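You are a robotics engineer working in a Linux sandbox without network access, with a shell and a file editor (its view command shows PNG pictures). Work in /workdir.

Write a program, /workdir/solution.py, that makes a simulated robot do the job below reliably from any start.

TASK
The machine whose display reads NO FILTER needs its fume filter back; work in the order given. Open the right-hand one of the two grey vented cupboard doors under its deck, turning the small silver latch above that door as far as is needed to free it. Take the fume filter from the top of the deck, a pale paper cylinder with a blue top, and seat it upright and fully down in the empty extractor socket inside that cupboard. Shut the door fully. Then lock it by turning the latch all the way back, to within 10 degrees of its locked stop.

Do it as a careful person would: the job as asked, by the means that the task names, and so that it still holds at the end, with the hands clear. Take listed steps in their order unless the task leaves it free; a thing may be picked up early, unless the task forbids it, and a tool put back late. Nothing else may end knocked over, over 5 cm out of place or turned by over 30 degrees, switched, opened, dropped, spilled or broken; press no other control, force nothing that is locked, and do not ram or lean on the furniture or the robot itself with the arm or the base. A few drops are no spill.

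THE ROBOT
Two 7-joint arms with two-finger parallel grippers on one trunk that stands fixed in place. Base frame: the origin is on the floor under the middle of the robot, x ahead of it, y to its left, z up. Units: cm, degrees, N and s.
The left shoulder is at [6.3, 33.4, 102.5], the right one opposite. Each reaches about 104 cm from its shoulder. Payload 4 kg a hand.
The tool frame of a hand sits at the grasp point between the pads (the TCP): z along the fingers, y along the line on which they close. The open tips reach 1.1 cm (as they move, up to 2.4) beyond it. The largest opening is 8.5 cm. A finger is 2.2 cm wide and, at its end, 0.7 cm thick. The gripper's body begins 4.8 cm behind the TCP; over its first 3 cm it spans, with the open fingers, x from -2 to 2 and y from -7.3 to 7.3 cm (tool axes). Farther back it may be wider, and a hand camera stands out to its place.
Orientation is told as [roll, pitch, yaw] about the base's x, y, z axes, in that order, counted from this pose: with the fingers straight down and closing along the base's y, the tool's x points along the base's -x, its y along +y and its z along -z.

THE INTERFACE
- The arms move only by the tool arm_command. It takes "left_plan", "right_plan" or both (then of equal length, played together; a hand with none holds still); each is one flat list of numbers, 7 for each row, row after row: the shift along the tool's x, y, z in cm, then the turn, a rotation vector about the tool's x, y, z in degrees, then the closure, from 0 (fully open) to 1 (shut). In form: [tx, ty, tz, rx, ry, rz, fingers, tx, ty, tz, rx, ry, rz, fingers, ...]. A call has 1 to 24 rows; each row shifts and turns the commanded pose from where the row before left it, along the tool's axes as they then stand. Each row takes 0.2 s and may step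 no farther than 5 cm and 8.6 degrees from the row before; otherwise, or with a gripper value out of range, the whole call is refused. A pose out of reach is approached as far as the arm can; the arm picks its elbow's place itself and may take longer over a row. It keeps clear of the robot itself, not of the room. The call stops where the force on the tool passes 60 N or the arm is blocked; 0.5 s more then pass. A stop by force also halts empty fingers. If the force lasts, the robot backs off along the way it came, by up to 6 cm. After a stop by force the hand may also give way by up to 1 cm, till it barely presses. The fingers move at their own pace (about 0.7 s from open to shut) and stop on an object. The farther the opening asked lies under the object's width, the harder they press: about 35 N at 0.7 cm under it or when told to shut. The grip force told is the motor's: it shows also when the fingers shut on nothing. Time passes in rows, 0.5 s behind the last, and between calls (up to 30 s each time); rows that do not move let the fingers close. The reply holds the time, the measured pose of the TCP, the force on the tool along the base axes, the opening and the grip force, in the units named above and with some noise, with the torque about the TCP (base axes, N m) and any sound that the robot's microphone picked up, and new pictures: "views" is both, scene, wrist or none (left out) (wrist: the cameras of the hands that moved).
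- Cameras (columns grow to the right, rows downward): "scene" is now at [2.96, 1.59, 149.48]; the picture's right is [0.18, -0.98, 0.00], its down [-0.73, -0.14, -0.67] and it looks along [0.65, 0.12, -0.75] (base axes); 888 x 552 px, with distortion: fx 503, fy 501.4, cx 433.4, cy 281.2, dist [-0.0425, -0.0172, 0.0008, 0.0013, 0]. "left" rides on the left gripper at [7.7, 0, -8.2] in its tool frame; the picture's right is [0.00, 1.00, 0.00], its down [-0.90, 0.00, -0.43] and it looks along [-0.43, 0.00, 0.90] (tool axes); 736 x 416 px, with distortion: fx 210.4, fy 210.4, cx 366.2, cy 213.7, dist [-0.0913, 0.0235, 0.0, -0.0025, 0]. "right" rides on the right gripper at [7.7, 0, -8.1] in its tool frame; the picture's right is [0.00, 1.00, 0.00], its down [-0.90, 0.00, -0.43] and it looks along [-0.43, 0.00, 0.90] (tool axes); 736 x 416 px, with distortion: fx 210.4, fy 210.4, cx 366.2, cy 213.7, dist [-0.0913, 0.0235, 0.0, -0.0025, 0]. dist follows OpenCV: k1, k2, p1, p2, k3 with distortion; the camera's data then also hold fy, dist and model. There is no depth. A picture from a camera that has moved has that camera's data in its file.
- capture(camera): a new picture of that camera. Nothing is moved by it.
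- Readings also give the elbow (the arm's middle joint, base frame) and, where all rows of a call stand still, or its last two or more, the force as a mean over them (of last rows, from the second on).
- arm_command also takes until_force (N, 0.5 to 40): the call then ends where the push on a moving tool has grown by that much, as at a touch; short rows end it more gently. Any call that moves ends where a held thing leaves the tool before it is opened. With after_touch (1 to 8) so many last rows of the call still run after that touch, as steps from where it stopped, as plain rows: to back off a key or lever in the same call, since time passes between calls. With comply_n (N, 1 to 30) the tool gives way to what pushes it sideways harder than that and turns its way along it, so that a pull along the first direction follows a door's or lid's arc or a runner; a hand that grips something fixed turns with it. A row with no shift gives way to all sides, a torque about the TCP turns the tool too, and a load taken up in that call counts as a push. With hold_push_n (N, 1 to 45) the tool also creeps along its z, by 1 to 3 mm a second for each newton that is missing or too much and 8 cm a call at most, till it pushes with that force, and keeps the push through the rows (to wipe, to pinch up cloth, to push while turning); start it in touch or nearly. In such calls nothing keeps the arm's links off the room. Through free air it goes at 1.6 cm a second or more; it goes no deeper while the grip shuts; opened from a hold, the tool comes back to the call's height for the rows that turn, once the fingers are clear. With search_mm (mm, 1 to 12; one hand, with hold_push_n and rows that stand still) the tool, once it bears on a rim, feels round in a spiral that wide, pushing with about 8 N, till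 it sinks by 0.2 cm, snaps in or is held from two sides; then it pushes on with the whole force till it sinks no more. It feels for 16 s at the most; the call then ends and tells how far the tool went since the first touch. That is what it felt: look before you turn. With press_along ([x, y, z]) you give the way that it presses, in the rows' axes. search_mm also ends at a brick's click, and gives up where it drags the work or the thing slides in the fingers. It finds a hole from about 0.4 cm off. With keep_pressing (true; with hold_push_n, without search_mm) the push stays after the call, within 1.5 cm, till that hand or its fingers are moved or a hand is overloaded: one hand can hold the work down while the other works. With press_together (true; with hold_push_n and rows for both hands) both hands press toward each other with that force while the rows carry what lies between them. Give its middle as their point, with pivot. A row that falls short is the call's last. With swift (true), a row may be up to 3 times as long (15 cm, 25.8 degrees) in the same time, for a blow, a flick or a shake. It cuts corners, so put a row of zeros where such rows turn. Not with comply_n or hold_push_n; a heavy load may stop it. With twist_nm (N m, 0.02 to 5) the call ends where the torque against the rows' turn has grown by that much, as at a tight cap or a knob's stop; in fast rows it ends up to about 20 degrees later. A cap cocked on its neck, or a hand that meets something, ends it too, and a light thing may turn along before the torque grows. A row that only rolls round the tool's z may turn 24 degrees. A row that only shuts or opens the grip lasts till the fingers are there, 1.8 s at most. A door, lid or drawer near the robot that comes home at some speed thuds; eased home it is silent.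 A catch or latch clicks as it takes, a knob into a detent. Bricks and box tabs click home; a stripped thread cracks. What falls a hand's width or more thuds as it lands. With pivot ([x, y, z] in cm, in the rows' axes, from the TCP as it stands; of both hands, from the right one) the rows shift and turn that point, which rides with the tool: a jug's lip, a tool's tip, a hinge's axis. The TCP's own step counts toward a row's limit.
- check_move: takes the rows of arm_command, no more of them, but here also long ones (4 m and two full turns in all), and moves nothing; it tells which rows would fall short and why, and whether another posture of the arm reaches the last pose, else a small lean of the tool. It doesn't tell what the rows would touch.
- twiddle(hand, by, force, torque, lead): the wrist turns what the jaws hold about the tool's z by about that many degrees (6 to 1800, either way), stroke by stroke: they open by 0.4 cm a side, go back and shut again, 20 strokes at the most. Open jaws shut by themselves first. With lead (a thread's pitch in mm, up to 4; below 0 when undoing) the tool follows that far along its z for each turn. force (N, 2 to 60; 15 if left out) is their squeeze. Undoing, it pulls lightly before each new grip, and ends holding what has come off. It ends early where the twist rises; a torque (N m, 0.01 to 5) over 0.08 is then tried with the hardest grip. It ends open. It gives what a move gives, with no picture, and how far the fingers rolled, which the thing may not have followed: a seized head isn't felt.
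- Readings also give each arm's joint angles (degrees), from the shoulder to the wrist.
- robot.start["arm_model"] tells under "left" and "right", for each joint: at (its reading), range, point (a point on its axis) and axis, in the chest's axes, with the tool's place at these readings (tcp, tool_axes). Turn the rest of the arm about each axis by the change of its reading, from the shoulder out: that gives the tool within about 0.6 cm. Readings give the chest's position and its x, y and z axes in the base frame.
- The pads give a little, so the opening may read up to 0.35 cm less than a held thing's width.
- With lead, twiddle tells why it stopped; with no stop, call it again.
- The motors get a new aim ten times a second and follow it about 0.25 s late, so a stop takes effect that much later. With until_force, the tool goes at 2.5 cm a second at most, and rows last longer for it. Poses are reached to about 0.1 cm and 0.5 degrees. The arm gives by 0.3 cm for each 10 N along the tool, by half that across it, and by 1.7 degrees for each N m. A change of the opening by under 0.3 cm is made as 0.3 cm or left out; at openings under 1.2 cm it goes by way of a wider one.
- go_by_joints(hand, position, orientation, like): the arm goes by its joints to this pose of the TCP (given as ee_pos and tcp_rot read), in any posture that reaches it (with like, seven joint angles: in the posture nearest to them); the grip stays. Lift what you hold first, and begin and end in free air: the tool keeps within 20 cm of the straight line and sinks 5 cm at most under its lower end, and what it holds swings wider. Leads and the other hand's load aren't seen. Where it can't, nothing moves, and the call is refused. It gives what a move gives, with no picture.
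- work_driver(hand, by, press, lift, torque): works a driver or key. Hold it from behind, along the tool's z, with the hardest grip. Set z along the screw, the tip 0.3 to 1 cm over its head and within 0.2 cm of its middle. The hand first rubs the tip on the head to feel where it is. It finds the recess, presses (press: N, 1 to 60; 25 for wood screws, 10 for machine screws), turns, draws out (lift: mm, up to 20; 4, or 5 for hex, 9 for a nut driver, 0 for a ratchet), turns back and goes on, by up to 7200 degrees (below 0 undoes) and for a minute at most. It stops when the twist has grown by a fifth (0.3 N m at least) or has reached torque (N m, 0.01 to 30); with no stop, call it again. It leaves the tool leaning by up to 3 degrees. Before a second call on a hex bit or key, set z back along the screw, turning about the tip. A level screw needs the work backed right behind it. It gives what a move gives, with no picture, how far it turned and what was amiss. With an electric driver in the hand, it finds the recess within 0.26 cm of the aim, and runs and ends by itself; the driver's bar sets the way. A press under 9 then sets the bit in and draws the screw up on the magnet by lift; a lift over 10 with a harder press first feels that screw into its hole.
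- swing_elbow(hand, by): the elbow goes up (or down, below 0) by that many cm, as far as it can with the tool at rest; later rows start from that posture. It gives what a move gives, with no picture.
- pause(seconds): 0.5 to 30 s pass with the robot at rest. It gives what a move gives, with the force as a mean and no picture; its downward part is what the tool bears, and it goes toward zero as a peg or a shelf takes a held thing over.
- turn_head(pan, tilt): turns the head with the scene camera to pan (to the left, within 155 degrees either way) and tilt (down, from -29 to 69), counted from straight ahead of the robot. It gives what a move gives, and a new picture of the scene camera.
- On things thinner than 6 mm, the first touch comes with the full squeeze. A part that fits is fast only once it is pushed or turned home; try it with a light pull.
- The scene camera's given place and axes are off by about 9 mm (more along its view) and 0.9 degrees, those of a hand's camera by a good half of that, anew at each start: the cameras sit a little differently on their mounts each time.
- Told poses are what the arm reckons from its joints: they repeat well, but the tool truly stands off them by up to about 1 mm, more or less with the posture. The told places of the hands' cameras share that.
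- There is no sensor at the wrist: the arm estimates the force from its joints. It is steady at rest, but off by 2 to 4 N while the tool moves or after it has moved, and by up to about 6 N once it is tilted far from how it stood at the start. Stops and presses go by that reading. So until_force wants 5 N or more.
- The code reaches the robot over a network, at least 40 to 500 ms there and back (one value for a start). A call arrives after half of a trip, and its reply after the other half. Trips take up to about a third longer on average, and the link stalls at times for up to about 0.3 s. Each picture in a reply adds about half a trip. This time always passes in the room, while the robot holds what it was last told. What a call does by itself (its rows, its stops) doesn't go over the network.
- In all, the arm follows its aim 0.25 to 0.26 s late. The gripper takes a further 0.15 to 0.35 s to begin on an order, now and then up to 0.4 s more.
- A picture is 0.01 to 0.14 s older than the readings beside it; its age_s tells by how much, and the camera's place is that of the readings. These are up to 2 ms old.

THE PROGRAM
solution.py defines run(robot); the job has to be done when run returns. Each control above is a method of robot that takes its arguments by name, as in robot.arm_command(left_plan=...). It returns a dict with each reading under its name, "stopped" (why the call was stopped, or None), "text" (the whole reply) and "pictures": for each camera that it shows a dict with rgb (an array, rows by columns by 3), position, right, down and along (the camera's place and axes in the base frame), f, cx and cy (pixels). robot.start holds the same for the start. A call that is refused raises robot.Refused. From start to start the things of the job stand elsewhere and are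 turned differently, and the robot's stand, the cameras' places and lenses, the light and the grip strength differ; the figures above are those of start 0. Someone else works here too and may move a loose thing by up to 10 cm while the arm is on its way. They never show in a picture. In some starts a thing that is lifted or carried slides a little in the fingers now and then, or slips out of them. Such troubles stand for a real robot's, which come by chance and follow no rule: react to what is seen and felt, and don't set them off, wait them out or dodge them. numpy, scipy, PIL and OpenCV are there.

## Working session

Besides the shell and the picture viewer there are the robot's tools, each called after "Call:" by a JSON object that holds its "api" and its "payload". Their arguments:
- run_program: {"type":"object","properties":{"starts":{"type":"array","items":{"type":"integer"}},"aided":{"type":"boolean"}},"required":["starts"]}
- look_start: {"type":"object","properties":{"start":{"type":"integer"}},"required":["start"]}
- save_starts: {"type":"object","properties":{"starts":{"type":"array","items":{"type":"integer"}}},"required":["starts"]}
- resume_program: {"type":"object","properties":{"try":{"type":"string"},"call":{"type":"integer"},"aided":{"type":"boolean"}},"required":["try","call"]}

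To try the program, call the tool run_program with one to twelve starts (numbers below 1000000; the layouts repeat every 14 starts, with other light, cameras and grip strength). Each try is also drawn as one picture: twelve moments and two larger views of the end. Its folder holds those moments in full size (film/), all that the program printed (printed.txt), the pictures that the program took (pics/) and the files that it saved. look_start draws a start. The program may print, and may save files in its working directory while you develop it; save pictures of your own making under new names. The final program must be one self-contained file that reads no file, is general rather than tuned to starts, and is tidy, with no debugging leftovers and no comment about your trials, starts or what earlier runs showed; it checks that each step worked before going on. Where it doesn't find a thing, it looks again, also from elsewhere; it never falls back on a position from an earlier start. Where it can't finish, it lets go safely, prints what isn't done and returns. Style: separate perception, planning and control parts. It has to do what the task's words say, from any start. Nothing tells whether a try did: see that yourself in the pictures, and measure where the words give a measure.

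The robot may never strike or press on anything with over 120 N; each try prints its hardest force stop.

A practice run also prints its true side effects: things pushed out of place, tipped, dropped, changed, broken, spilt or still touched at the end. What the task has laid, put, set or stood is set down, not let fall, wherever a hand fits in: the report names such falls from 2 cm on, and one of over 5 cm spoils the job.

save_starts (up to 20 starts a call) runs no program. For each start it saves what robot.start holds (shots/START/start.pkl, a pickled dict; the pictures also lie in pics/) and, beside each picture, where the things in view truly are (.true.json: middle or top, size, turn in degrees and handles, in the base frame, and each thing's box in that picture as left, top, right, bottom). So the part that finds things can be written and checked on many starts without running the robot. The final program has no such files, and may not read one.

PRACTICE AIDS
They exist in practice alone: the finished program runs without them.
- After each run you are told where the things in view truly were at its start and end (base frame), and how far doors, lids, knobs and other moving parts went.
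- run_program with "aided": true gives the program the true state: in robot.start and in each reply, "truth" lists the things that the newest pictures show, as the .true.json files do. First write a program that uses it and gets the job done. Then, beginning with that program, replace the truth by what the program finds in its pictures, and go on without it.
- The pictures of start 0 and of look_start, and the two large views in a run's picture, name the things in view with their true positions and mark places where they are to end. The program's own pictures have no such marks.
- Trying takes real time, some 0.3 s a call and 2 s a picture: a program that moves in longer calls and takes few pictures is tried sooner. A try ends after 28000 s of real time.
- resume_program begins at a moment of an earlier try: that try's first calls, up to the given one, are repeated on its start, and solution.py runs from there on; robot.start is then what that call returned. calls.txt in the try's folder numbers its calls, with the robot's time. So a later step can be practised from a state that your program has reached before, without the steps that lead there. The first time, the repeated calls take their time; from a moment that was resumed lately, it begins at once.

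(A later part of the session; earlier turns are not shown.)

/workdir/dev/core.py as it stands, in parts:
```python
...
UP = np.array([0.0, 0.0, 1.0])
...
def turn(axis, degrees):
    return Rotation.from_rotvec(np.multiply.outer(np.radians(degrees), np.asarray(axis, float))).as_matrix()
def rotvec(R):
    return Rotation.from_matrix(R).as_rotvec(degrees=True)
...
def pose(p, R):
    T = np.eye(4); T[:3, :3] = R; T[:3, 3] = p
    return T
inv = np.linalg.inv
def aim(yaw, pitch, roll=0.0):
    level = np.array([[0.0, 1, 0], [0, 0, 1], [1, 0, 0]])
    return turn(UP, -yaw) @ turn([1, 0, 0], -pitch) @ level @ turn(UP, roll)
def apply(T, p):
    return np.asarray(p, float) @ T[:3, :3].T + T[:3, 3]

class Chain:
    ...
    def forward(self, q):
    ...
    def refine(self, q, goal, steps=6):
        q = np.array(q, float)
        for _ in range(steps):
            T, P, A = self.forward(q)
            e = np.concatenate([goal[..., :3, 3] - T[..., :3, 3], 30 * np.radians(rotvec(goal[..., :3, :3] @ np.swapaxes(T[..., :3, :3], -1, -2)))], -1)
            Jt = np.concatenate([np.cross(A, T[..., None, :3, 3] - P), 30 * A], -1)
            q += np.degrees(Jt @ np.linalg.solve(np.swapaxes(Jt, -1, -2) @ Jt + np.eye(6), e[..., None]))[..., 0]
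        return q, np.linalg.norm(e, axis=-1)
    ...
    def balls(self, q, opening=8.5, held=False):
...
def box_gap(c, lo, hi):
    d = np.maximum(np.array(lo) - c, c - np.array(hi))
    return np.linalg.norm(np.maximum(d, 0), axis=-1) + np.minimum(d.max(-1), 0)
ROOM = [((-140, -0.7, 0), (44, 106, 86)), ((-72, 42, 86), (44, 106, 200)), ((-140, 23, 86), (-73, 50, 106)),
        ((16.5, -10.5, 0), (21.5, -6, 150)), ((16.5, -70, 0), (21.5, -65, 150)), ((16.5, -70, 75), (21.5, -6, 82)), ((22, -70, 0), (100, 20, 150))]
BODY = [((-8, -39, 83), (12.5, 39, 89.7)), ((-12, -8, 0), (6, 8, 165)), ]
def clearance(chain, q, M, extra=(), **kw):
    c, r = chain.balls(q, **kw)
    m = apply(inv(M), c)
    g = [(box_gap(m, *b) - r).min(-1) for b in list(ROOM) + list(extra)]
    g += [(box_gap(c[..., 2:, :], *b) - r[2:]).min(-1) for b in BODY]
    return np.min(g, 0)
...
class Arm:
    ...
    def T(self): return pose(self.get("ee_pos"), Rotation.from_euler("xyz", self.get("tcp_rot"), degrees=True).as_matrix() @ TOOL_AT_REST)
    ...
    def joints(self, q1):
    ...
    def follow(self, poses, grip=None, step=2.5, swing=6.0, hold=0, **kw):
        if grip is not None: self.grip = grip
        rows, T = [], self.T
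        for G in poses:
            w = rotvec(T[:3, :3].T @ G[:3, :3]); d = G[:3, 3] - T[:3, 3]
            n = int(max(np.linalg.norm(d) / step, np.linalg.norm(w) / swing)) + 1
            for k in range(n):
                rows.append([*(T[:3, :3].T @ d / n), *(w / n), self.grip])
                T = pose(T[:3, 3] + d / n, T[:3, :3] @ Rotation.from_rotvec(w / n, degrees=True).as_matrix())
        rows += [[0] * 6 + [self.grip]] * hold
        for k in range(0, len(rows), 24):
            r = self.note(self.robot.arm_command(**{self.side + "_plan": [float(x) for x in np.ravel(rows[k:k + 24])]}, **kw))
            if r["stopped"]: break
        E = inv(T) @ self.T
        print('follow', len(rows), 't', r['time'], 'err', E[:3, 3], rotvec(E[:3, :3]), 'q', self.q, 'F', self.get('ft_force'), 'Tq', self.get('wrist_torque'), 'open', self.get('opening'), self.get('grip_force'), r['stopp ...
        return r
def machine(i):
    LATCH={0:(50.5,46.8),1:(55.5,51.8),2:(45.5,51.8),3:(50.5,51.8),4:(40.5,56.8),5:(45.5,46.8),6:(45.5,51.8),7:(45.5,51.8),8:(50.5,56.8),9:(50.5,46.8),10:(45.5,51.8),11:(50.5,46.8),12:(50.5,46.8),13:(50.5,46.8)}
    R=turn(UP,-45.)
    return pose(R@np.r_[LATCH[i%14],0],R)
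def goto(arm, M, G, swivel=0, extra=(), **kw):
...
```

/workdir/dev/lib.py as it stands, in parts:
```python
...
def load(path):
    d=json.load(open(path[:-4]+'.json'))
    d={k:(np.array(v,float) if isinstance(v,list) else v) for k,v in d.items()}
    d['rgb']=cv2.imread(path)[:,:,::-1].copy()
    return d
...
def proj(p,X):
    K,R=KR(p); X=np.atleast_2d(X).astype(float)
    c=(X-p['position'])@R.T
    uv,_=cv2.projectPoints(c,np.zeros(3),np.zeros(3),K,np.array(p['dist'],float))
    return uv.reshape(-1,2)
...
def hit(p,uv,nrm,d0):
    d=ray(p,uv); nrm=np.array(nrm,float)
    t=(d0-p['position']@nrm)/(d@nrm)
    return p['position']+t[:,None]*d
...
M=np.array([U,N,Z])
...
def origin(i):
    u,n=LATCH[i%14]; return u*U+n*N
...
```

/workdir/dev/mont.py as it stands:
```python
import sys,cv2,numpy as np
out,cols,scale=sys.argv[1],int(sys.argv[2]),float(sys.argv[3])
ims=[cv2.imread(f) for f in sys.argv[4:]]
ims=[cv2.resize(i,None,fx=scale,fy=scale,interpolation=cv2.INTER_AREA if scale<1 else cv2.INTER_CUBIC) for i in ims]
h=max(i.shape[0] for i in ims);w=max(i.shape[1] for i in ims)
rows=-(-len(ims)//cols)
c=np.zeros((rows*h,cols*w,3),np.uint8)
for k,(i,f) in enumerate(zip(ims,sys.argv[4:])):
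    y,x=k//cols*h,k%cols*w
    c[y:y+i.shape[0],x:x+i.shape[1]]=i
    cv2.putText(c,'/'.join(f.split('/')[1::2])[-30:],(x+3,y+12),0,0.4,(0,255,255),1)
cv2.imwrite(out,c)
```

View /workdir/pics/z.png

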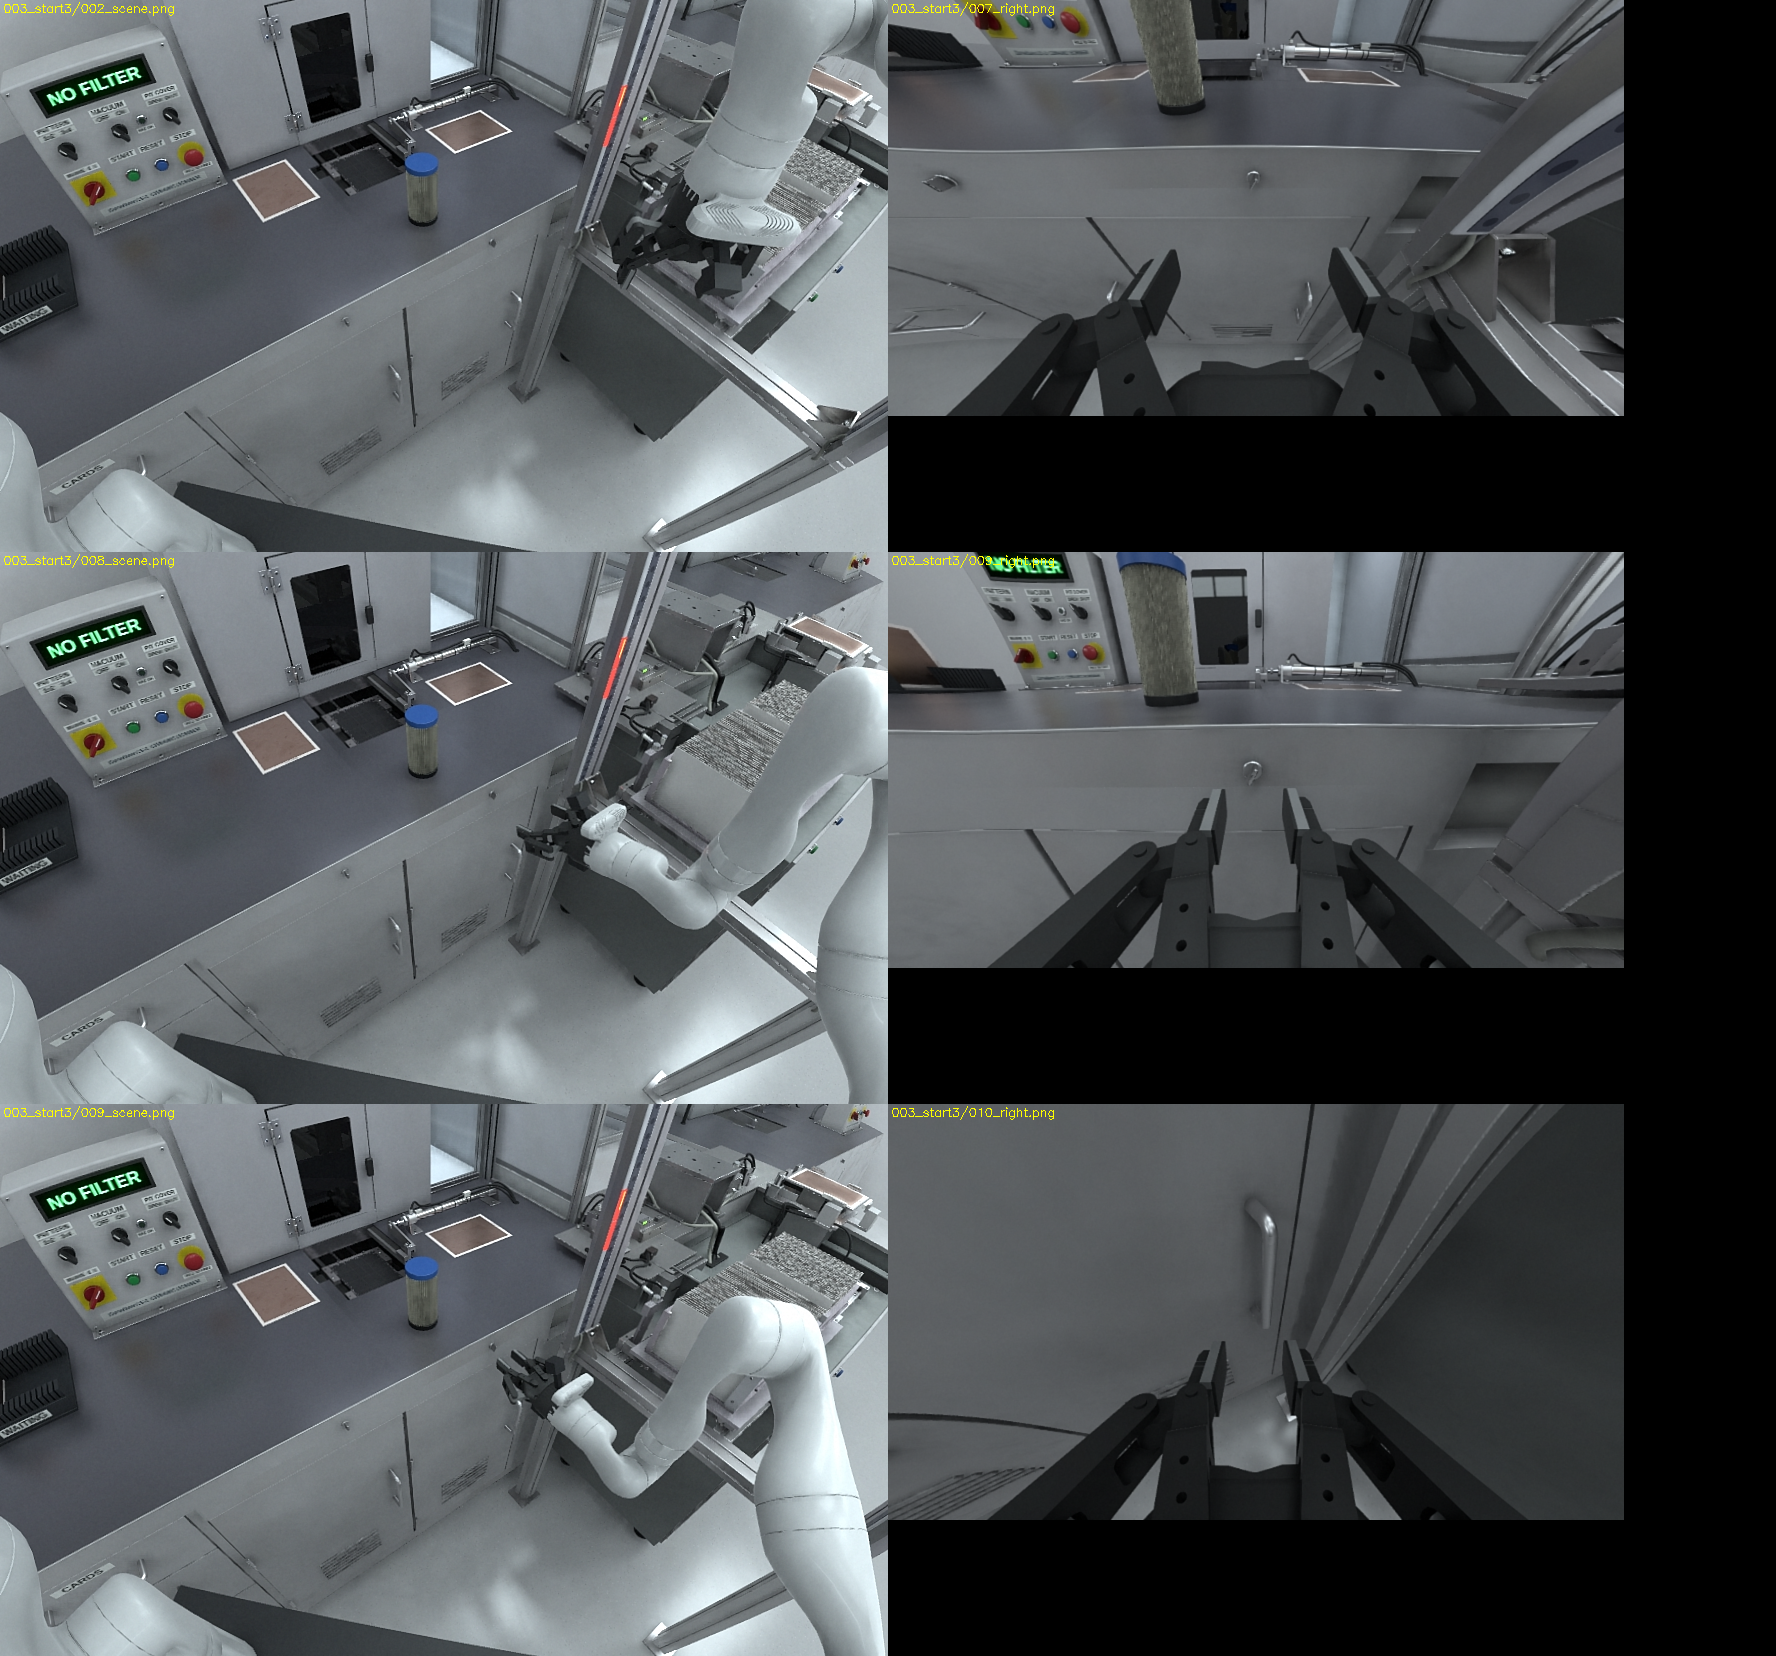

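```bash
cd /workdir; python3 -c "
import sys; sys.path.insert(0,'dev')
from lib import *
np.set_printoptions(precision=2,suppress=True)
o=origin(3);m=lambda X:(X-o)@M.T
out=[]
for f in ['007_right','009_right','008_scene']:
    p=load('runs/003_start3/pics/'+f+'.png')
    c=proj(p,o+82.4*Z)[0];print(c, m(p['position']))
    x,y=c.round().astype(int)
    out.append(cv2.resize(p['rgb'][y-20:y+20,x-20:x+20,::-1],None,fx=12,fy=12,interpolation=cv2.INTER_CUBIC))
cv2.imwrite('pics/z.png',cv2.convertScaleAbs(np.hstack(out),alpha=1.5))
p=load('runs/003_start3/pics/010_right.png')
print(m(hit(p,[(381,118),(378,222)],N,o@N-3.8)),m(hit(p,[(366,102),(368,210),(424,5),(388,265)],N,o@N)))
p=load('runs/003_start3/pics/009_right.png')
print(m(hit(p,[(365,173),(140,279),(523,276)],N,o@N)))
"
```

```text
[366.17 176.56] [ -0.05 -19.04  96.01]
[365.2  218.75] [  0.07 -15.04  90.14]
[490.56 237.49] [-49.57 -48.79 149.2 ]
[[10.41 -3.8  57.54]
 [10.78 -3.8  43.76]] [[11.03  0.   56.83]
 [11.23  0.   41.24]
 [15.49  0.   62.81]
 [17.07  0.   13.23]]
[[  0.01   0.    86.15]
 [-23.06   0.    75.51]
 [ 15.73  -0.    75.89]]
```

View /workdir/pics/z.png

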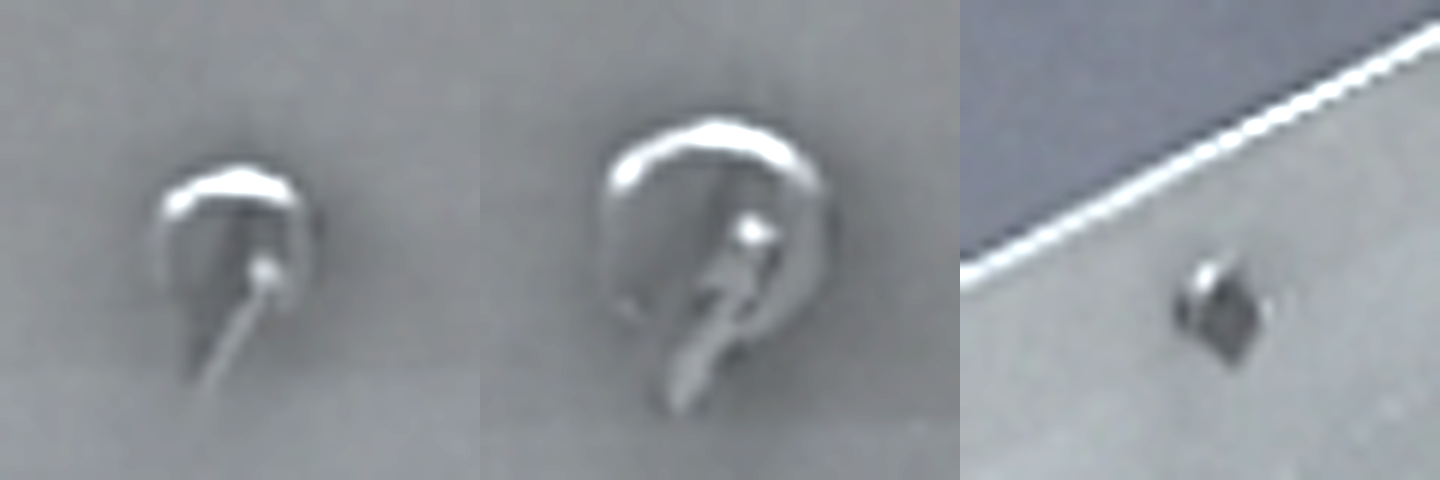

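```bash
cd /workdir; cat > dev/e2.py <<'EOF'
def run(robot):
    print('arm_model' in robot.start)
    if 'arm_model' not in robot.start:
        robot.start['arm_model']=pickle.load(open('/workdir/shots/3/start.pkl','rb'))['arm_model']
    st = dict(robot.start); M = machine(3)
    L, R = Arm(robot, 'left', st), Arm(robot, 'right', st)
    where=lambda: print('at',(inv(M)@R.T)[:3,3], 'rot', rotvec(aim(0,0).T@(inv(M)@R.T)[:3,:3]))
    R.follow([M @ pose((0, -5, 82.4), aim(0, 0, 25))], grip=0.7)
    R.follow([M @ pose((0, -1.5, 82.4), aim(0, 0, 25))], step=0.2, until_force=6); where()
    p=(inv(M)@R.T)[:3,3]; p[1]-=0.7; p[0]=0; p[2]=82.4
    R.follow([M @ pose(p, aim(0, 0, 25))]); where()
    R.follow([], grip=1, hold=3, views='wrist'); where()
    for a in (40,55,70,80,88):
        R.follow([M @ pose(p, aim(0, 0, a))], swing=3, hold=2); where()
    R.follow([M @ pose(p, aim(0, 0, 105))], swing=1.5, twist_nm=0.4); where()
    R.follow([], grip=0.7, hold=3)
    R.follow([M @ pose((0, -7, 82.4), aim(0, 0, 90)), M @ pose((0, -7, 82.4), aim(0, 0, 0))], views='wrist')
    R.follow([M @ pose((0, -14, 70), aim(10, 20)), M @ pose((5, -13, 55), aim(25, 30))], grip=0.5)
    h=np.array([10.7,-3.8,50]); A=aim(25,30)
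    R.follow([M @ pose(h-6*A[:,2], A), M @ pose(h-0.8*A[:,2], A)], step=1.5, until_force=10, views='wrist'); where()
    R.follow([], grip=1, hold=3, views='both'); where()
EOF
cat dev/core.py dev/e2.py > solution.py
```

```text
(no output)
```

Call:
{"api": "resume_program", "payload": {"try": "003_start3", "call": 10}}

```text
start 3: the program ran to its end; ended at 63 s after 15 calls; force stops 0; side effects: first filter door is still touched; picture: runs/004_start3/film.png
truly, at the start (base frame, cm): first filter cupboard door middle [70.4, 3.7, 43.7], turned to 0.0 degrees (shut 0.0, open 95.0); fume filter middle [73.4, 15.9, 93.0], turned -104.0 degrees; first filter cupboard latch middle [73.1, 3.7, 79.4], turned to 25.0 degrees (shut 0.0, open 90.0); first supply cupboard latch middle [49.0, 27.8, 79.1], turned to 0.0 degrees (shut 0.0, open 90.0); ceramic blank middle [68.4, -39.3, 90.5], turned -45.0 degrees; ceramic blank middle [68.8, -39.7, 90.4], turned -45.0 degrees; ceramic blank middle [69.3, -40.1, 90.4], turned -45.0 degrees; ceramic blank middle [69.7, -40.5, 90.4], turned -45.0 degrees; ceramic blank middle [70.1, -41.0, 90.5], turned -45.0 degrees; ceramic blank middle [70.5, -41.4, 90.5], turned -45.0 degrees; ceramic blank middle [71.0, -41.9, 90.5], turned -45.0 degrees; ceramic blank middle [71.4, -42.3, 90.4], turned -45.0 degrees; ceramic blank middle [71.8, -42.8, 90.5], turned -45.0 degrees; ceramic blank middle [72.3, -43.1, 90.4], turned -45.0 degrees; ceramic blank middle [72.7, -43.6, 90.5], turned -45.0 degrees; ceramic blank middle [73.1, -44.0, 90.4], turned -45.0 degrees
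truly, at the end (base frame, cm): first filter cupboard door middle [70.4, 3.7, 43.7], turned to 0.0 degrees (shut 0.0, open 95.0); fume filter middle [73.4, 15.9, 93.0], turned -104.0 degrees; first filter cupboard latch middle [71.8, 5.1, 82.4], turned to 90.0 degrees (shut 0.0, open 90.0); copper-clad board middle [37.2, 91.5, 93.7], turned 135.0 degrees; copper-clad board middle [36.5, 92.2, 93.7], turned 135.0 degrees; copper-clad board middle [35.8, 92.9, 93.7], turned 135.0 degrees
truly, parts that move: first filter cupboard door turns from 0 (shut) to 95 (open) degrees: 0 at the start, 0 to 0 on the way, 0 at the end; first filter cupboard latch turns from 0 (shut) to 90 (open) degrees: 25 at the start, 24.7 to 90 on the way, 90 at the end; first supply cupboard latch turns from 0 (shut) to 90 (open) degrees: 0 at the start, 0 to 0 on the way, 0 at the end; laser off button slides from 0 (shut) to 4 (open) mm: -0 at the start, -0 to -0 on the way, -0 at the end
 [-0.1  -3.39 82.46] rot [ 0.3   0.06 24.8 ]
follow 8 t 37.2 err [-0.03 -0.09  0.03] [ 0.08 -0.06 -0.2 ] q [ -1.2  77.4 -19.7 100.2  40.7 -74.9 -27.3] F [-2.6  4.2  1. ] Tq [ 0.08 -0.22 -0.1 ] open 0.4 31.4 None []
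at [-0.09 -3.38 82.44] rot [ 0.1  -0.03 39.8 ]
follow 8 t 39.5 err [-0.06 -0.06  0.02] [ 0.27 -0.25  0.3 ] q [ -4.4  78.9 -24.3  99.9  42.7 -71.9 -39.5] F [-4.7  5.4  2.8] Tq [-0.05 -0.25 -0.35] open 0.4 30.8 None []
at [-0.08 -3.39 82.41] rot [ 0.37 -0.1  55.3 ]
follow 7 t 41.5 err [-0.09 -0.    0.02] [-0.   0.  -0.1] q [ -7.1  80.5 -28.7 100.1  43.4 -69.2 -50.3] F [-3.9  4.8  1.5] Tq [-0.09 -0.14  0.13] open 0.4 30.9 None []
at [-0.08 -3.39 82.37] rot [-0.  -0.  69.9]
follow 6 t 43.3 err [-0.09  0.02  0.02] [-0.1 -0.   0.1] q [ -8.6  81.4 -31.  100.   44.2 -67.5 -58.7] F [-3.9  7.1  2.1] Tq [-0.04 -0.17 -0.35] open 0.4 30.7 None []
at [-0.08 -3.39 82.36] rot [-0.08 -0.07 80.1 ]
follow 5 t 44.9 err [-0.09  0.06  0.03] [-0.1 -0.1 -0.1] q [-10.2  82.4 -33.3  99.9  44.9 -65.7 -64.7] F [-4.9  7.7  1.2] Tq [-0.12 -0.23 -0.37] open 0.4 31.3 None []
at [-0.09 -3.38 82.34] rot [ 0.   -0.15 87.9 ]
follow 12 t 46.8 err [-0.05  0.1   0.03] [  0.15  -0.32 -12.6 ] q [-11.1  83.3 -34.7  99.6  45.9 -64.8 -68.3] F [-0.2  4.4  0.7] Tq [-0.47 -0.37 -0.18] open 0.44 31.4 stopped in row 5 (right hand): the torque grew by the amount asked; the commanded pose is now the measured one ['stopped in row 5 (right hand): the torque grew by the amount asked; the commanded pose is now the measured one']
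at [-0.08 -3.38 82.32] rot [ 0.39 -0.08 92.4 ]
follow 3 t 48.4 err [-0.  0.  0.] [-0.1  0.   0.7] q [-11.2  83.3 -34.9  99.7  45.8 -64.6 -68.8] F [ 0.5  3.5 -0.1] Tq [-0.19 -0.12 -0.34] open 2.6 0.0 None []
follow 17 t 52.4 err [-0.03 -0.06  0.  ] [ 0.1   0.19 -0.23] q [  3.6  75.3  -8.5 105.9  39.  -85.8   7.4] F [ 0.5  4.2 -1.3] Tq [ 0.   -0.27 -0.45] open 2.6 0.1 None []
follow 13 t 55.7 err [ 0.01 -0.08 -0.11] [-0.03 -0.2   0.25] q [ 10.3  92.1 -10.1  97.1   3.6 -67.9  12.1] F [ 0.6  3.  -0.9] Tq [-0.32 -0.07 -0.35] open 4.29 0.1 None []
follow 9 t 60.9 err [-0.07  0.05  0.01] [-0.13 -0.3   0.25] q [ 11.4  98.5  -9.5  71.1   5.  -48.3   9.7] F [-0.2  2.4 -0.7] Tq [-0.1  -0.11 -0.34] open 4.29 0.0 None []
at [10.45 -4.47 50.33] rot [-24.61 -29.77   6.82]
follow 3 t 62.8 err [ 0.   -0.22 -0.03] [ 0.05  0.5  -0.2 ] q [ 11.6  98.8  -9.5  71.2   4.8 -49.1   9.9] F [-0.1  3.5  0.6] Tq [-0.08 -0.15 -0.23] open 1.17 33.7 None []
at [10.23 -4.4  50.35] rot [-24.53 -29.32   6.53]
```

```bash
cd /workdir; head -12 runs/004_start3/printed.txt | cut -c1-330; cat > dev/e3.py <<'EOF'
def run(robot):
    if 'arm_model' not in robot.start:
        robot.start['arm_model']=pickle.load(open('/workdir/shots/3/start.pkl','rb'))['arm_model']
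    st = dict(robot.start); M = machine(3)
    L, R = Arm(robot, 'left', st), Arm(robot, 'right', st); R.grip=1
    where=lambda: print('at',(inv(M)@R.T)[:3,3])
    H=np.array([-22.1,-0.6,0]); h=np.array([10.7,-3.8,50])
    def G(a,back=0.8):
        A=aim(25+a*0.1,30+a*.4); return M@pose(H+turn(UP,-a)@(h-H)-back*A[:,2],A)
    for a0,a1 in((0,2),(2,6),(6,20),(20,50)):
        R.follow([G(a) for a in np.arange(a0+1,a1+.1,1 if a1<10 else 2)],comply_n=12); where()
    R.follow([], grip=0.5, hold=3, views='both')
    R.follow([G(50,8)])
    R.follow([M@pose((-8,-40,62),aim(25,50)),M@pose((4,-38,62),aim(10,45)),M@pose((5,-20,58),aim(-5,35))],grip=0.0,views='both')
EOF
cat dev/core.py dev/e3.py > solution.py; tail -3 runs/004_start3/calls.txt
```

```text
True
follow 5 t 28.8 err [-0.01  0.03  0.09] [-0.23  0.29 -0.1 ] q [  1.1  76.3 -14.7 102.8  39.3 -80.  -14.8] F [ 0.6  3.1 -2.1] Tq [ 0.14 -0.17 -0.33] open 2.53 0.1 None []
follow 18 t 32.3 err [-0.02  0.01 -1.21] [-0.33 -0.13  0.1 ] q [  2.5  76.3 -15.5  99.4  38.1 -76.7 -16.2] F [-2.   3.1 -0.5] Tq [-0.03 -0.18 -0.42] open 2.53 0.2 stopped in row 14 (right hand): the force on the tool changed by as much as was asked; the commanded pose now lies on the row's line, as far along as the tool got ["st
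at [ 0.   -2.71 82.38] rot [-0.3 -0.2 25.1]
follow 1 t 33.1 err [ 0.04  0.05 -0.04] [ 0.29 -0.04 -0.2 ] q [  1.8  76.4 -15.1 100.2  39.3 -77.7 -15.9] F [ 0.5  1.7 -1.8] Tq [ 0.11 -0.16 -0.15] open 2.53 0.0 None []
at [ 0.07 -3.46 82.41] rot [ 0.3   0.02 24.8 ]
follow 3 t 34.9 err [-0.02 -0.17  0.06] [ 0.01  0.04 -0.  ] q [  1.9  76.4 -15.2 100.3  39.2 -77.8 -15.8] F [-1.8  3.6 -0.5] Tq [ 0.08 -0.1  -0.2 ] open 0.4 31.1 None []
at [-0.1  -3.39 82.46] rot [ 0.3   0.06 24.8 ]
follow 8 t 37.2 err [-0.03 -0.09  0.03] [ 0.08 -0.06 -0.2 ] q [ -1.2  77.4 -19.7 100.2  40.7 -74.9 -27.3] F [-2.6  4.2  1. ] Tq [ 0.08 -0.22 -0.1 ] open 0.4 31.4 None []
at [-0.09 -3.38 82.44] rot [ 0.1  -0.03 39.8 ]
follow 8 t 39.5 err [-0.06 -0.06  0.02] [ 0.27 -0.25  0.3 ] q [ -4.4  78.9 -24.3  99.9  42.7 -71.9 -39.5] F [-4.7  5.4  2.8] Tq [-0.05 -0.25 -0.35] open 0.4 30.8 None []
at [-0.08 -3.39 82.41] rot [ 0.37 -0.1  55.3 ]
23 55.7 s arm_command
24 60.9 s arm_command
25 62.8 s arm_command
```

Call:
{"api": "resume_program", "payload": {"try": "004_start3", "call": 25}}

```text
start 3: the program ran to its end; ended at 77 s after 7 calls; force stops 0; side effects: none; picture: runs/005_start3/film.png
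truly, at the start (base frame, cm): first filter cupboard door middle [70.4, 3.7, 43.7], turned to 0.0 degrees (shut 0.0, open 95.0); fume filter middle [73.4, 15.9, 93.0], turned -104.0 degrees; first filter cupboard latch middle [73.1, 3.7, 79.4], turned to 25.0 degrees (shut 0.0, open 90.0); first supply cupboard latch middle [49.0, 27.8, 79.1], turned to 0.0 degrees (shut 0.0, open 90.0); ceramic blank middle [68.4, -39.3, 90.5], turned -45.0 degrees; ceramic blank middle [68.8, -39.7, 90.4], turned -45.0 degrees; ceramic blank middle [69.3, -40.1, 90.4], turned -45.0 degrees; ceramic blank middle [69.7, -40.5, 90.4], turned -45.0 degrees; ceramic blank middle [70.1, -41.0, 90.5], turned -45.0 degrees; ceramic blank middle [70.5, -41.4, 90.5], turned -45.0 degrees; ceramic blank middle [71.0, -41.9, 90.5], turned -45.0 degrees; ceramic blank middle [71.4, -42.3, 90.4], turned -45.0 degrees; ceramic blank middle [71.8, -42.8, 90.5], turned -45.0 degrees; ceramic blank middle [72.3, -43.1, 90.4], turned -45.0 degrees; ceramic blank middle [72.7, -43.6, 90.5], turned -45.0 degrees; ceramic blank middle [73.1, -44.0, 90.4], turned -45.0 degrees
truly, at the end (base frame, cm): first filter cupboard door middle [56.1, -2.7, 43.7], turned to 49.3 degrees (shut 0.0, open 95.0); fume filter middle [73.4, 15.9, 93.0], turned -104.0 degrees; first extractor socket top [80.6, 11.3, 51.5], turned -45.0 degrees; first filter cupboard latch middle [71.8, 5.1, 82.4], turned to 90.0 degrees (shut 0.0, open 90.0); copper-clad board middle [37.2, 91.5, 93.7], turned 135.0 degrees; copper-clad board middle [36.5, 92.2, 93.7], turned 135.0 degrees; copper-clad board middle [35.8, 92.9, 93.7], turned 135.0 degrees
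truly, parts that move: first filter cupboard door turns from 0 (shut) to 95 (open) degrees: 0 at the start, 0 to 49.3 on the way, 49.3 at the end; first filter cupboard latch turns from 0 (shut) to 90 (open) degrees: 25 at the start, 24.7 to 90 on the way, 90 at the end; first supply cupboard latch turns from 0 (shut) to 90 (open) degrees: 0 at the start, 0 to 0 on the way, 0 at the end
follow 2 t 64.0 err [ 0.01 -0.17  0.09] [ 0.19  0.1  -0.05] q [ 11.   98.   -9.3  73.3   5.2 -49.5   9.8] F [ 0.6  5.1 -0.5] Tq [-0.05 -0.08 -0.09] open 1.17 33.7 None []
at [10.16 -5.41 50.37]
follow 4 t 65.4 err [-0.11 -0.08 -0.08] [ 0.1 -0.1  0. ] q [ 10.1  96.5  -9.   78.5   5.  -51.4  10. ] F [-3.4  7.3 -0.8] Tq [-0.3  -0.14 -0.32] open 1.17 33.8 None []
at [ 9.77 -7.9  50.38]
follow 7 t 67.5 err [ 0.06 -0.04  0.09] [ 0.18  0.1  -0.06] q [  8.6  93.2  -8.2  92.1   3.5 -56.9  10.7] F [-0.9  7.7 -1.3] Tq [-0.34 -0.32 -0.22] open 1.21 34.1 None []
at [  7.6  -14.76  50.48]
follow 15 t 71.1 err [0.14 0.02 0.06] [-0.09  0.    0.23] q [ 13.2  91.9 -10.7 116.8  -7.2 -69.5  11. ] F [ 1.6  8.5 -6.8] Tq [-0.17 -0.28 -0.47] open 1.21 34.1 None []
at [ -3.17 -27.79  50.65]
follow 3 t 73.4 err [0.01 0.01 0.01] [ 0.06 -0.1  -0.08] q [ 13.2  91.9 -10.6 116.7  -7.1 -69.4  11. ] F [ 0.   2.4 -1.4] Tq [-0.28 -0.22 -0.3 ] open 4.25 0.1 None []
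follow 4 t 75.0 err [ 0.14  0.24 -0.21] [-0.24 -0.2  -0.08] q [ 14.1  88.5 -11.6 131.2  -8.9 -80.1   9.6] F [-0.8  1.9  1. ] Tq [-0.35  0.01 -0.22] open 4.25 0.1 None []
follow 17 t 76.4 err [ -7.71 -14.09 -15.65] [-22.87 -14.86  21.37] q [ 10.2  91.3  -8.7 144.9  -1.  -95.4  12. ] F [1.  1.5 0.3] Tq [-0.34  0.08 -0.25] open 8.51 0.2 None []
```

```bash
cd /workdir; tail -3 runs/005_start3/calls.txt; python3 dev/mont.py pics/z.png 2 1 $(ls runs/005_start3/pics/*.png | tail -4)
```

```text
30 73.4 s arm_command
31 75.0 s arm_command
32 76.4 s arm_command
```

View /workdir/pics/z.png

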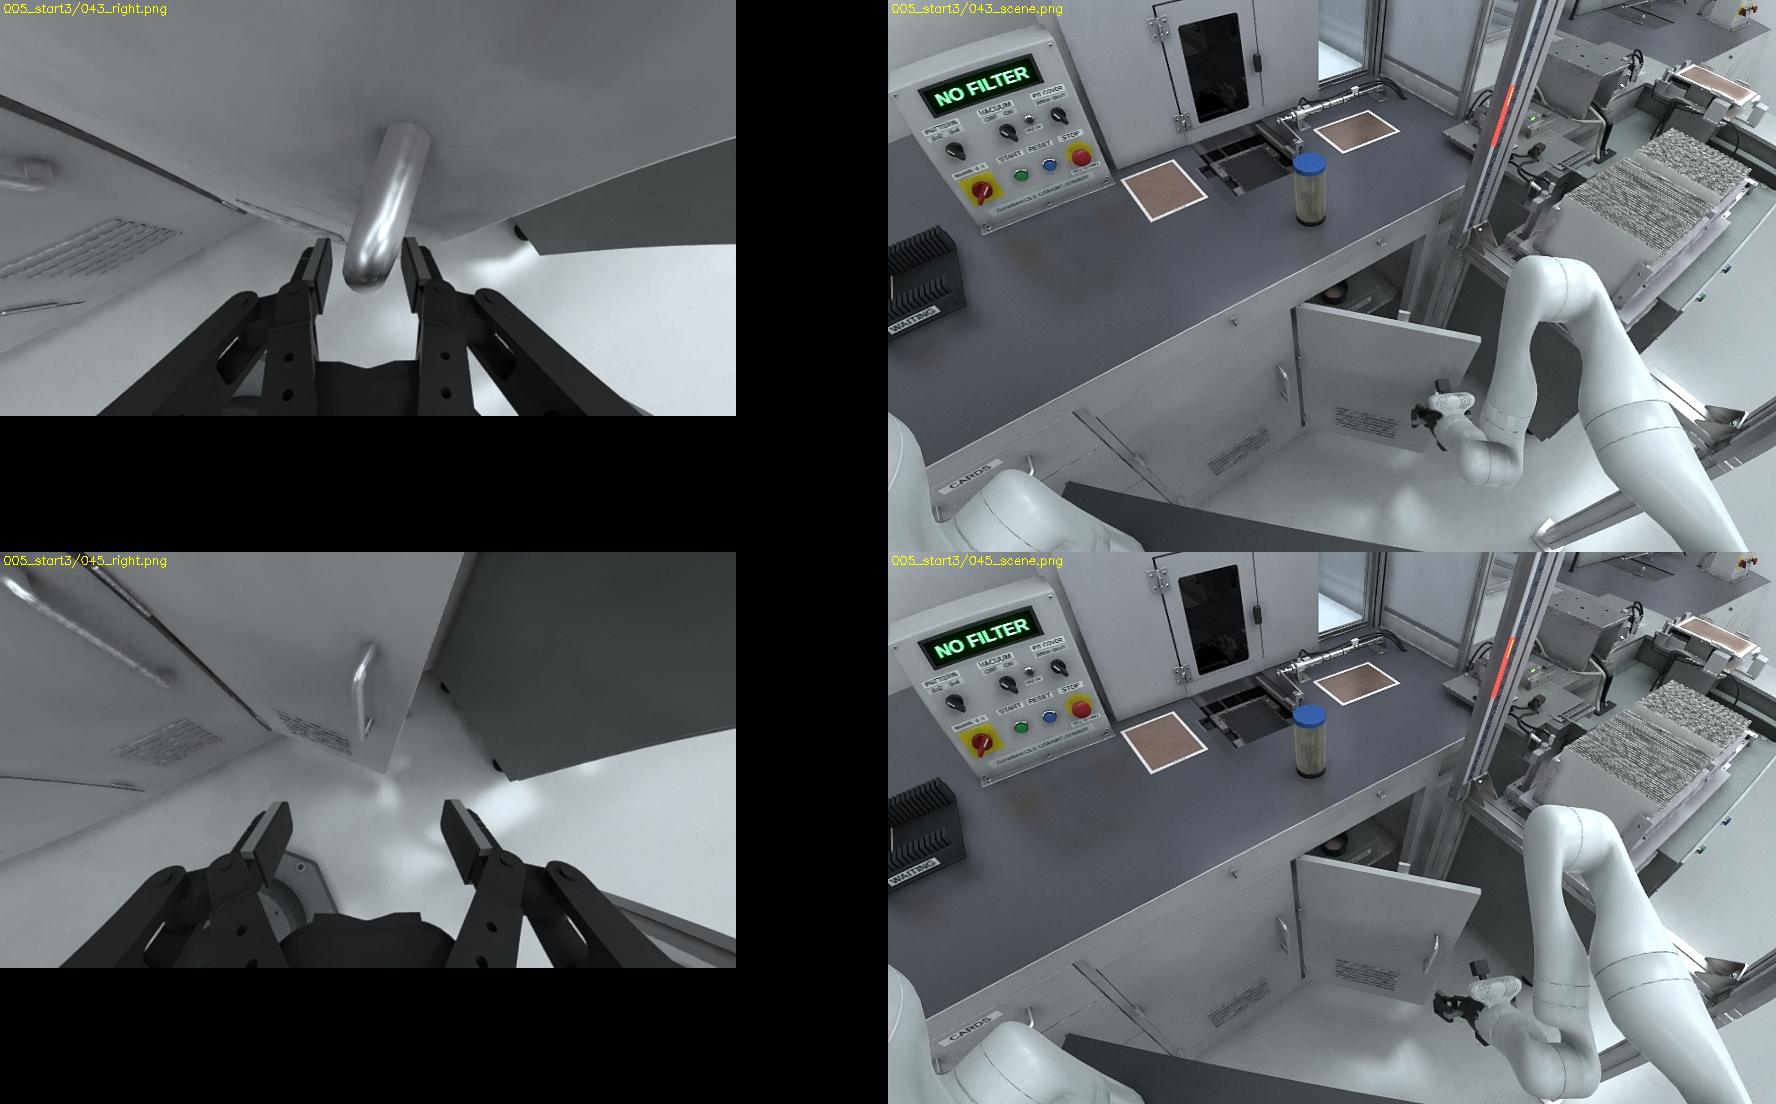

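```bash
cd /workdir; python3 - <<'EOF'
import re
s=open('dev/core.py').read()
s=s.replace("""    g = [(box_gap(m, *b) - r).min(-1) for b in list(ROOM) + list(extra)]
""","""    g = [(box_gap(m, *b) - r).min(-1) for b in ROOM]
    g += [(box_gap(apply(inv(F), m), lo, hi) - r).min(-1) for F, lo, hi in extra]
""")
s=s.replace("""[l for l in r['text'].split('\\n') if not l.startswith(('left','right','chest','head','time'))])""","""[l for l in r['text'].split('\\n') if not l.startswith(('left_','right_','chest','head','time','stopped'))])""")
s+='''
HINGE=np.array([-22.1,-0.6,0])
def door_frame(a): return pose(HINGE,turn(UP,-a))
def door(a): return [(door_frame(a),(0,0,10),(38.5,2.5,76)),(door_frame(a),(32,-4,42),(34,0,58))]
'''
open('dev/core.py','w').write(s)
EOF
cat > dev/e4.py <<'EOF'
def run(robot):
    st = dict(robot.start); M = machine(3)
    L, R = Arm(robot, 'left', st), Arm(robot, 'right', st); R.grip=0.5
    T=R.T; R.follow([T@pose((0,0,-5),np.eye(3))])
    top=lambda a,z: door_frame(a)@pose((29,1.5,z),aim(-90,85))
    goto(R,M,top(49,82),extra=door(49),opening=4.3)
    robot.capture(camera='right')
    R.follow([M@top(49,75)],step=1.5,until_force=10,views='both')
    R.follow([M@top(a,75) for a in range(52,91,3)],views='both')
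    R.follow([M@top(90,83)])
    R.grip=0
    goto(R,M,pose((-3,-16,66),aim(5,25)),extra=door(90))
    R.follow([],hold=3,views='both')
    R.follow([M@pose((-2,-4,62),aim(5,20))],views='wrist')
    R.follow([M@pose((-1.5,6,60),aim(5,15))],until_force=8,views='both')
EOF
cat dev/core.py dev/e4.py > solution.py
```

```text
(no output)
```

Call:
{"api": "resume_program", "payload": {"try": "005_start3", "call": 30}}

```text
start 3: the program crashed; ended at 79 s after 3 calls; force stops 0; side effects: none; picture: runs/006_start3/film.png
truly, at the start (base frame, cm): first filter cupboard door middle [70.4, 3.7, 43.7], turned to 0.0 degrees (shut 0.0, open 95.0); fume filter middle [73.4, 15.9, 93.0], turned -104.0 degrees; first filter cupboard latch middle [73.1, 3.7, 79.4], turned to 25.0 degrees (shut 0.0, open 90.0); first supply cupboard latch middle [49.0, 27.8, 79.1], turned to 0.0 degrees (shut 0.0, open 90.0); ceramic blank middle [68.4, -39.3, 90.5], turned -45.0 degrees; ceramic blank middle [68.8, -39.7, 90.4], turned -45.0 degrees; ceramic blank middle [69.3, -40.1, 90.4], turned -45.0 degrees; ceramic blank middle [69.7, -40.5, 90.4], turned -45.0 degrees; ceramic blank middle [70.1, -41.0, 90.5], turned -45.0 degrees; ceramic blank middle [70.5, -41.4, 90.5], turned -45.0 degrees; ceramic blank middle [71.0, -41.9, 90.5], turned -45.0 degrees; ceramic blank middle [71.4, -42.3, 90.4], turned -45.0 degrees; ceramic blank middle [71.8, -42.8, 90.5], turned -45.0 degrees; ceramic blank middle [72.3, -43.1, 90.4], turned -45.0 degrees; ceramic blank middle [72.7, -43.6, 90.5], turned -45.0 degrees; ceramic blank middle [73.1, -44.0, 90.4], turned -45.0 degrees
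truly, at the end (base frame, cm): first filter cupboard door middle [56.1, -2.7, 43.7], turned to 49.3 degrees (shut 0.0, open 95.0); fume filter middle [73.4, 15.9, 93.0], turned -104.0 degrees; first extractor socket top [80.6, 11.3, 51.5], turned -45.0 degrees; first filter cupboard latch middle [71.8, 5.1, 82.4], turned to 90.0 degrees (shut 0.0, open 90.0); copper-clad board middle [37.2, 91.5, 93.7], turned 135.0 degrees; copper-clad board middle [36.5, 92.2, 93.7], turned 135.0 degrees; copper-clad board middle [35.8, 92.9, 93.7], turned 135.0 degrees
truly, parts that move: first filter cupboard door turns from 0 (shut) to 95 (open) degrees: 0 at the start, 0 to 49.3 on the way, 49.3 at the end; first filter cupboard latch turns from 0 (shut) to 90 (open) degrees: 25 at the start, 25 to 90 on the way, 90 at the end; first supply cupboard latch turns from 0 (shut) to 90 (open) degrees: 0 at the start, 0 to 0 on the way, 0 at the end
follow 3 t 74.8 err [ 0.13  0.31 -0.21] [-0.   0.1 -0. ] q [ 13.1  89.1 -10.9 126.5  -7.4 -76.5  10. ] F [-0.1  1.4  0.2] Tq [-0.21  0.08 -0.32] open 4.25 0.0 None ["right joints allow a turn about the tool's z of: [260.0, -210.0]"]
route [array([ 17.19,  86.24,   1.5 , 137.29, -13.96, -20.88,  29.68]), array([ 24.42,  31.48,  -6.43, 109.84,  -8.59,  26.08,  60.5 ]), array([19.17, 42.96, -0.01, 87.63, -6.22, 47.6 , 70.94])] 3.943151956178916
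joints [ 15.15  87.67  -4.7  131.89 -10.68 -48.69  19.84] [ 0.75  0.13  0.8   0.21  1.18 -0.41 -1.44] 78.6 None
Traceback (most recent call last):
  File "solution.py", line 181, in run
    goto(R,M,top(49,82),extra=door(49),opening=4.3)
    ~~~~^^^^^^^^^^^^^^^^^^^^^^^^^^^^^^^^^^^^^^^^^^^
  File "solution.py", line 171, in goto
    for q in path: arm.joints(q)
                   ~~~~~~~~~~^^^
  File "solution.py", line 142, in joints
    r = self.note(self.robot.go_by_joints(hand=self.side, position=T[:3, 3].tolist(), orientation=Rotation.from_matrix(T[:3, :3] @ TOOL_AT_REST).as_euler("xyz", degrees=True).tolist(), like=q.tolist()))
                  ~~~~~~~~~~~~~~~~~~~~~~~^^^^^^^^^^^^^^^^^^^^^^^^^^^^^^^^^^^^^^^^^^^^^^^^^^^^^^^^^^^^^^^^^^^^^^^^^^^^^^^^^^^^^^^^^^^^^^^^^^^^^^^^^^^^^^^^^^^^^^^^^^^^^^^^^^^^^^^^^^^^^^^^^^^^^^^^^^^^^^^^
Refused: it found no way there; nothing moved
```

```bash
cd /workdir; python3 - <<'EOF'
import sys,time; sys.path.insert(0,'dev')
from core import *
st=pickle.load(open('shots/3/start.pkl','rb'));c=Chain(st,'right');M=machine(3)
for q in np.linspace([ 15.15,87.67,-4.7,131.89,-10.68,-48.69,19.84],[ 17.19,86.24,1.5,137.29,-13.96,-20.88,29.68],4):
    b,r=c.balls(q); g=box_gap(b,*BODY[0])-r; k=g[2:].argmin()+2
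    T,P,A=c.forward(q)
    print(T[:3,3],P[5],k,g[k],b[k],(box_gap(b,*BODY[1])-r).min())
# min-norm check
def sim(q,Gs):
    T=c.forward(q)[0]
    for G in Gs:
        w=rotvec(T[:3,:3].T@G[:3,:3])
        for s in np.linspace(0,1,20)[1:]:
            q,_=c.refine(q,pose(T[:3,3]*(1-s)+G[:3,3]*s,T[:3,:3]@Rotation.from_rotvec(w*s,degrees=True).as_matrix()),3)
        T=G
    return q
print(sim(np.array([4.7,74.7,-7.2,106.2,38.1,-86.1,5.7]),[M@pose((0,-14,70),aim(10,20)),M@pose((5,-13,55),aim(25,30))]),[10.9,92.5,-9.3,96.5,3.9,-68.1,11.])
print(sim(np.array([1.9,76.4,-15.2,100.3,39.2,-77.8,-15.8]),[M@pose((0,-3.4,82.4),aim(0,0,88))]),[-10.2,82.4,-33.3,99.9,44.9,-65.7,-64.7])
print(sim(np.array([4.0,52.9,-1.8,122.6,40.8,-65.5,-1.7]),[M@pose((0,-7,82.4),aim(0,0,0))]),[4.7,74.7,-7.2,106.2,38.1,-86.1,5.7])
EOF
```

```text
[ 31.63 -25.78  49.59] [ 26.71 -25.28  80.14] 2 9.67187229795104 [ 19.66 -29.85 103.08] 19.162966477518367
[ 25.96 -28.8   50.04] [ 26.31 -26.02  80.86] 12 9.173722168935623 [ 26.31 -26.02  80.86] 19.079613781155548
[ 20.35 -31.67  51.58] [ 25.92 -26.73  81.62] 12 8.694792794052383 [ 25.92 -26.73  81.62] 18.9963797480388
[ 14.93 -34.21  54.16] [ 25.55 -27.4   82.43] 14 8.098522982105127 [ 23.64 -28.63  77.33] 18.913290661605664
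[ 11.04  92.11  -8.96  96.9    3.7  -67.98  11.02] [10.9, 92.5, -9.3, 96.5, 3.9, -68.1, 11.0]
[-10.15  82.35 -33.2   99.86  44.94 -65.9  -64.93] [-10.2, 82.4, -33.3, 99.9, 44.9, -65.7, -64.7]
[  4.88  74.86  -6.76 106.11  38.1  -86.65   5.67] [4.7, 74.7, -7.2, 106.2, 38.1, -86.1, 5.7]
```

```bash
cd /workdir; cat > dev/e5.py <<'EOF'
def run(robot):
    st = dict(robot.start); M = machine(3)
    L, R = Arm(robot, 'left', st), Arm(robot, 'right', st); R.grip=0.5
    q0=R.q
    for q in list(np.linspace(q0,[ 17.19,86.24,1.5,137.29,-13.96,-20.88,29.68],4)[1:])+[[15,88,-4,138,-10,-60,20],[15,88,-4,125,-10,-30,20],[15,88,-4,125,-10,-10,20],[15,88,-4,130,-10,-50,20]]:
        q=np.array(q,float)
        try: R.joints(q)
        except robot.Refused as e:
            E=inv(R.T)@R.chain.forward(q)[0]
            print('refused',q,R.chain.forward(q)[0][:3,3],e,robot.check_move(right_plan=[*E[:3,3],*rotvec(E[:3,:3]),0.5])['text'])
    top=lambda a,z: door_frame(a)@pose((29,1.5,z),aim(-90,85))
    R.follow([M@pose((-5,-33,62),aim(10,65)),M@pose((-3,-33,83),aim(-20,85)),M@top(49,82)])
    robot.capture(camera='right')
    R.follow([M@top(49,75)],step=1.5,until_force=10,views='both')
    R.follow([M@top(a,75) for a in range(52,91,3)],views='both')
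    R.follow([M@top(90,83)])
    R.follow([M@pose((-4,-22,83),aim(0,60)),M@pose((-3,-16,66),aim(5,25))],grip=0,views='both')
    R.follow([M@pose((-2,-4,62),aim(5,20))],views='wrist')
    R.follow([M@pose((-1.5,6,60),aim(5,15))],until_force=8,views='both')
EOF
cat dev/core.py dev/e5.py > solution.py; tail -3 runs/006_start3/calls.txt
```

```text
30 73.4 s arm_command
31 74.8 s arm_command
32 78.6 s go_by_joints
```

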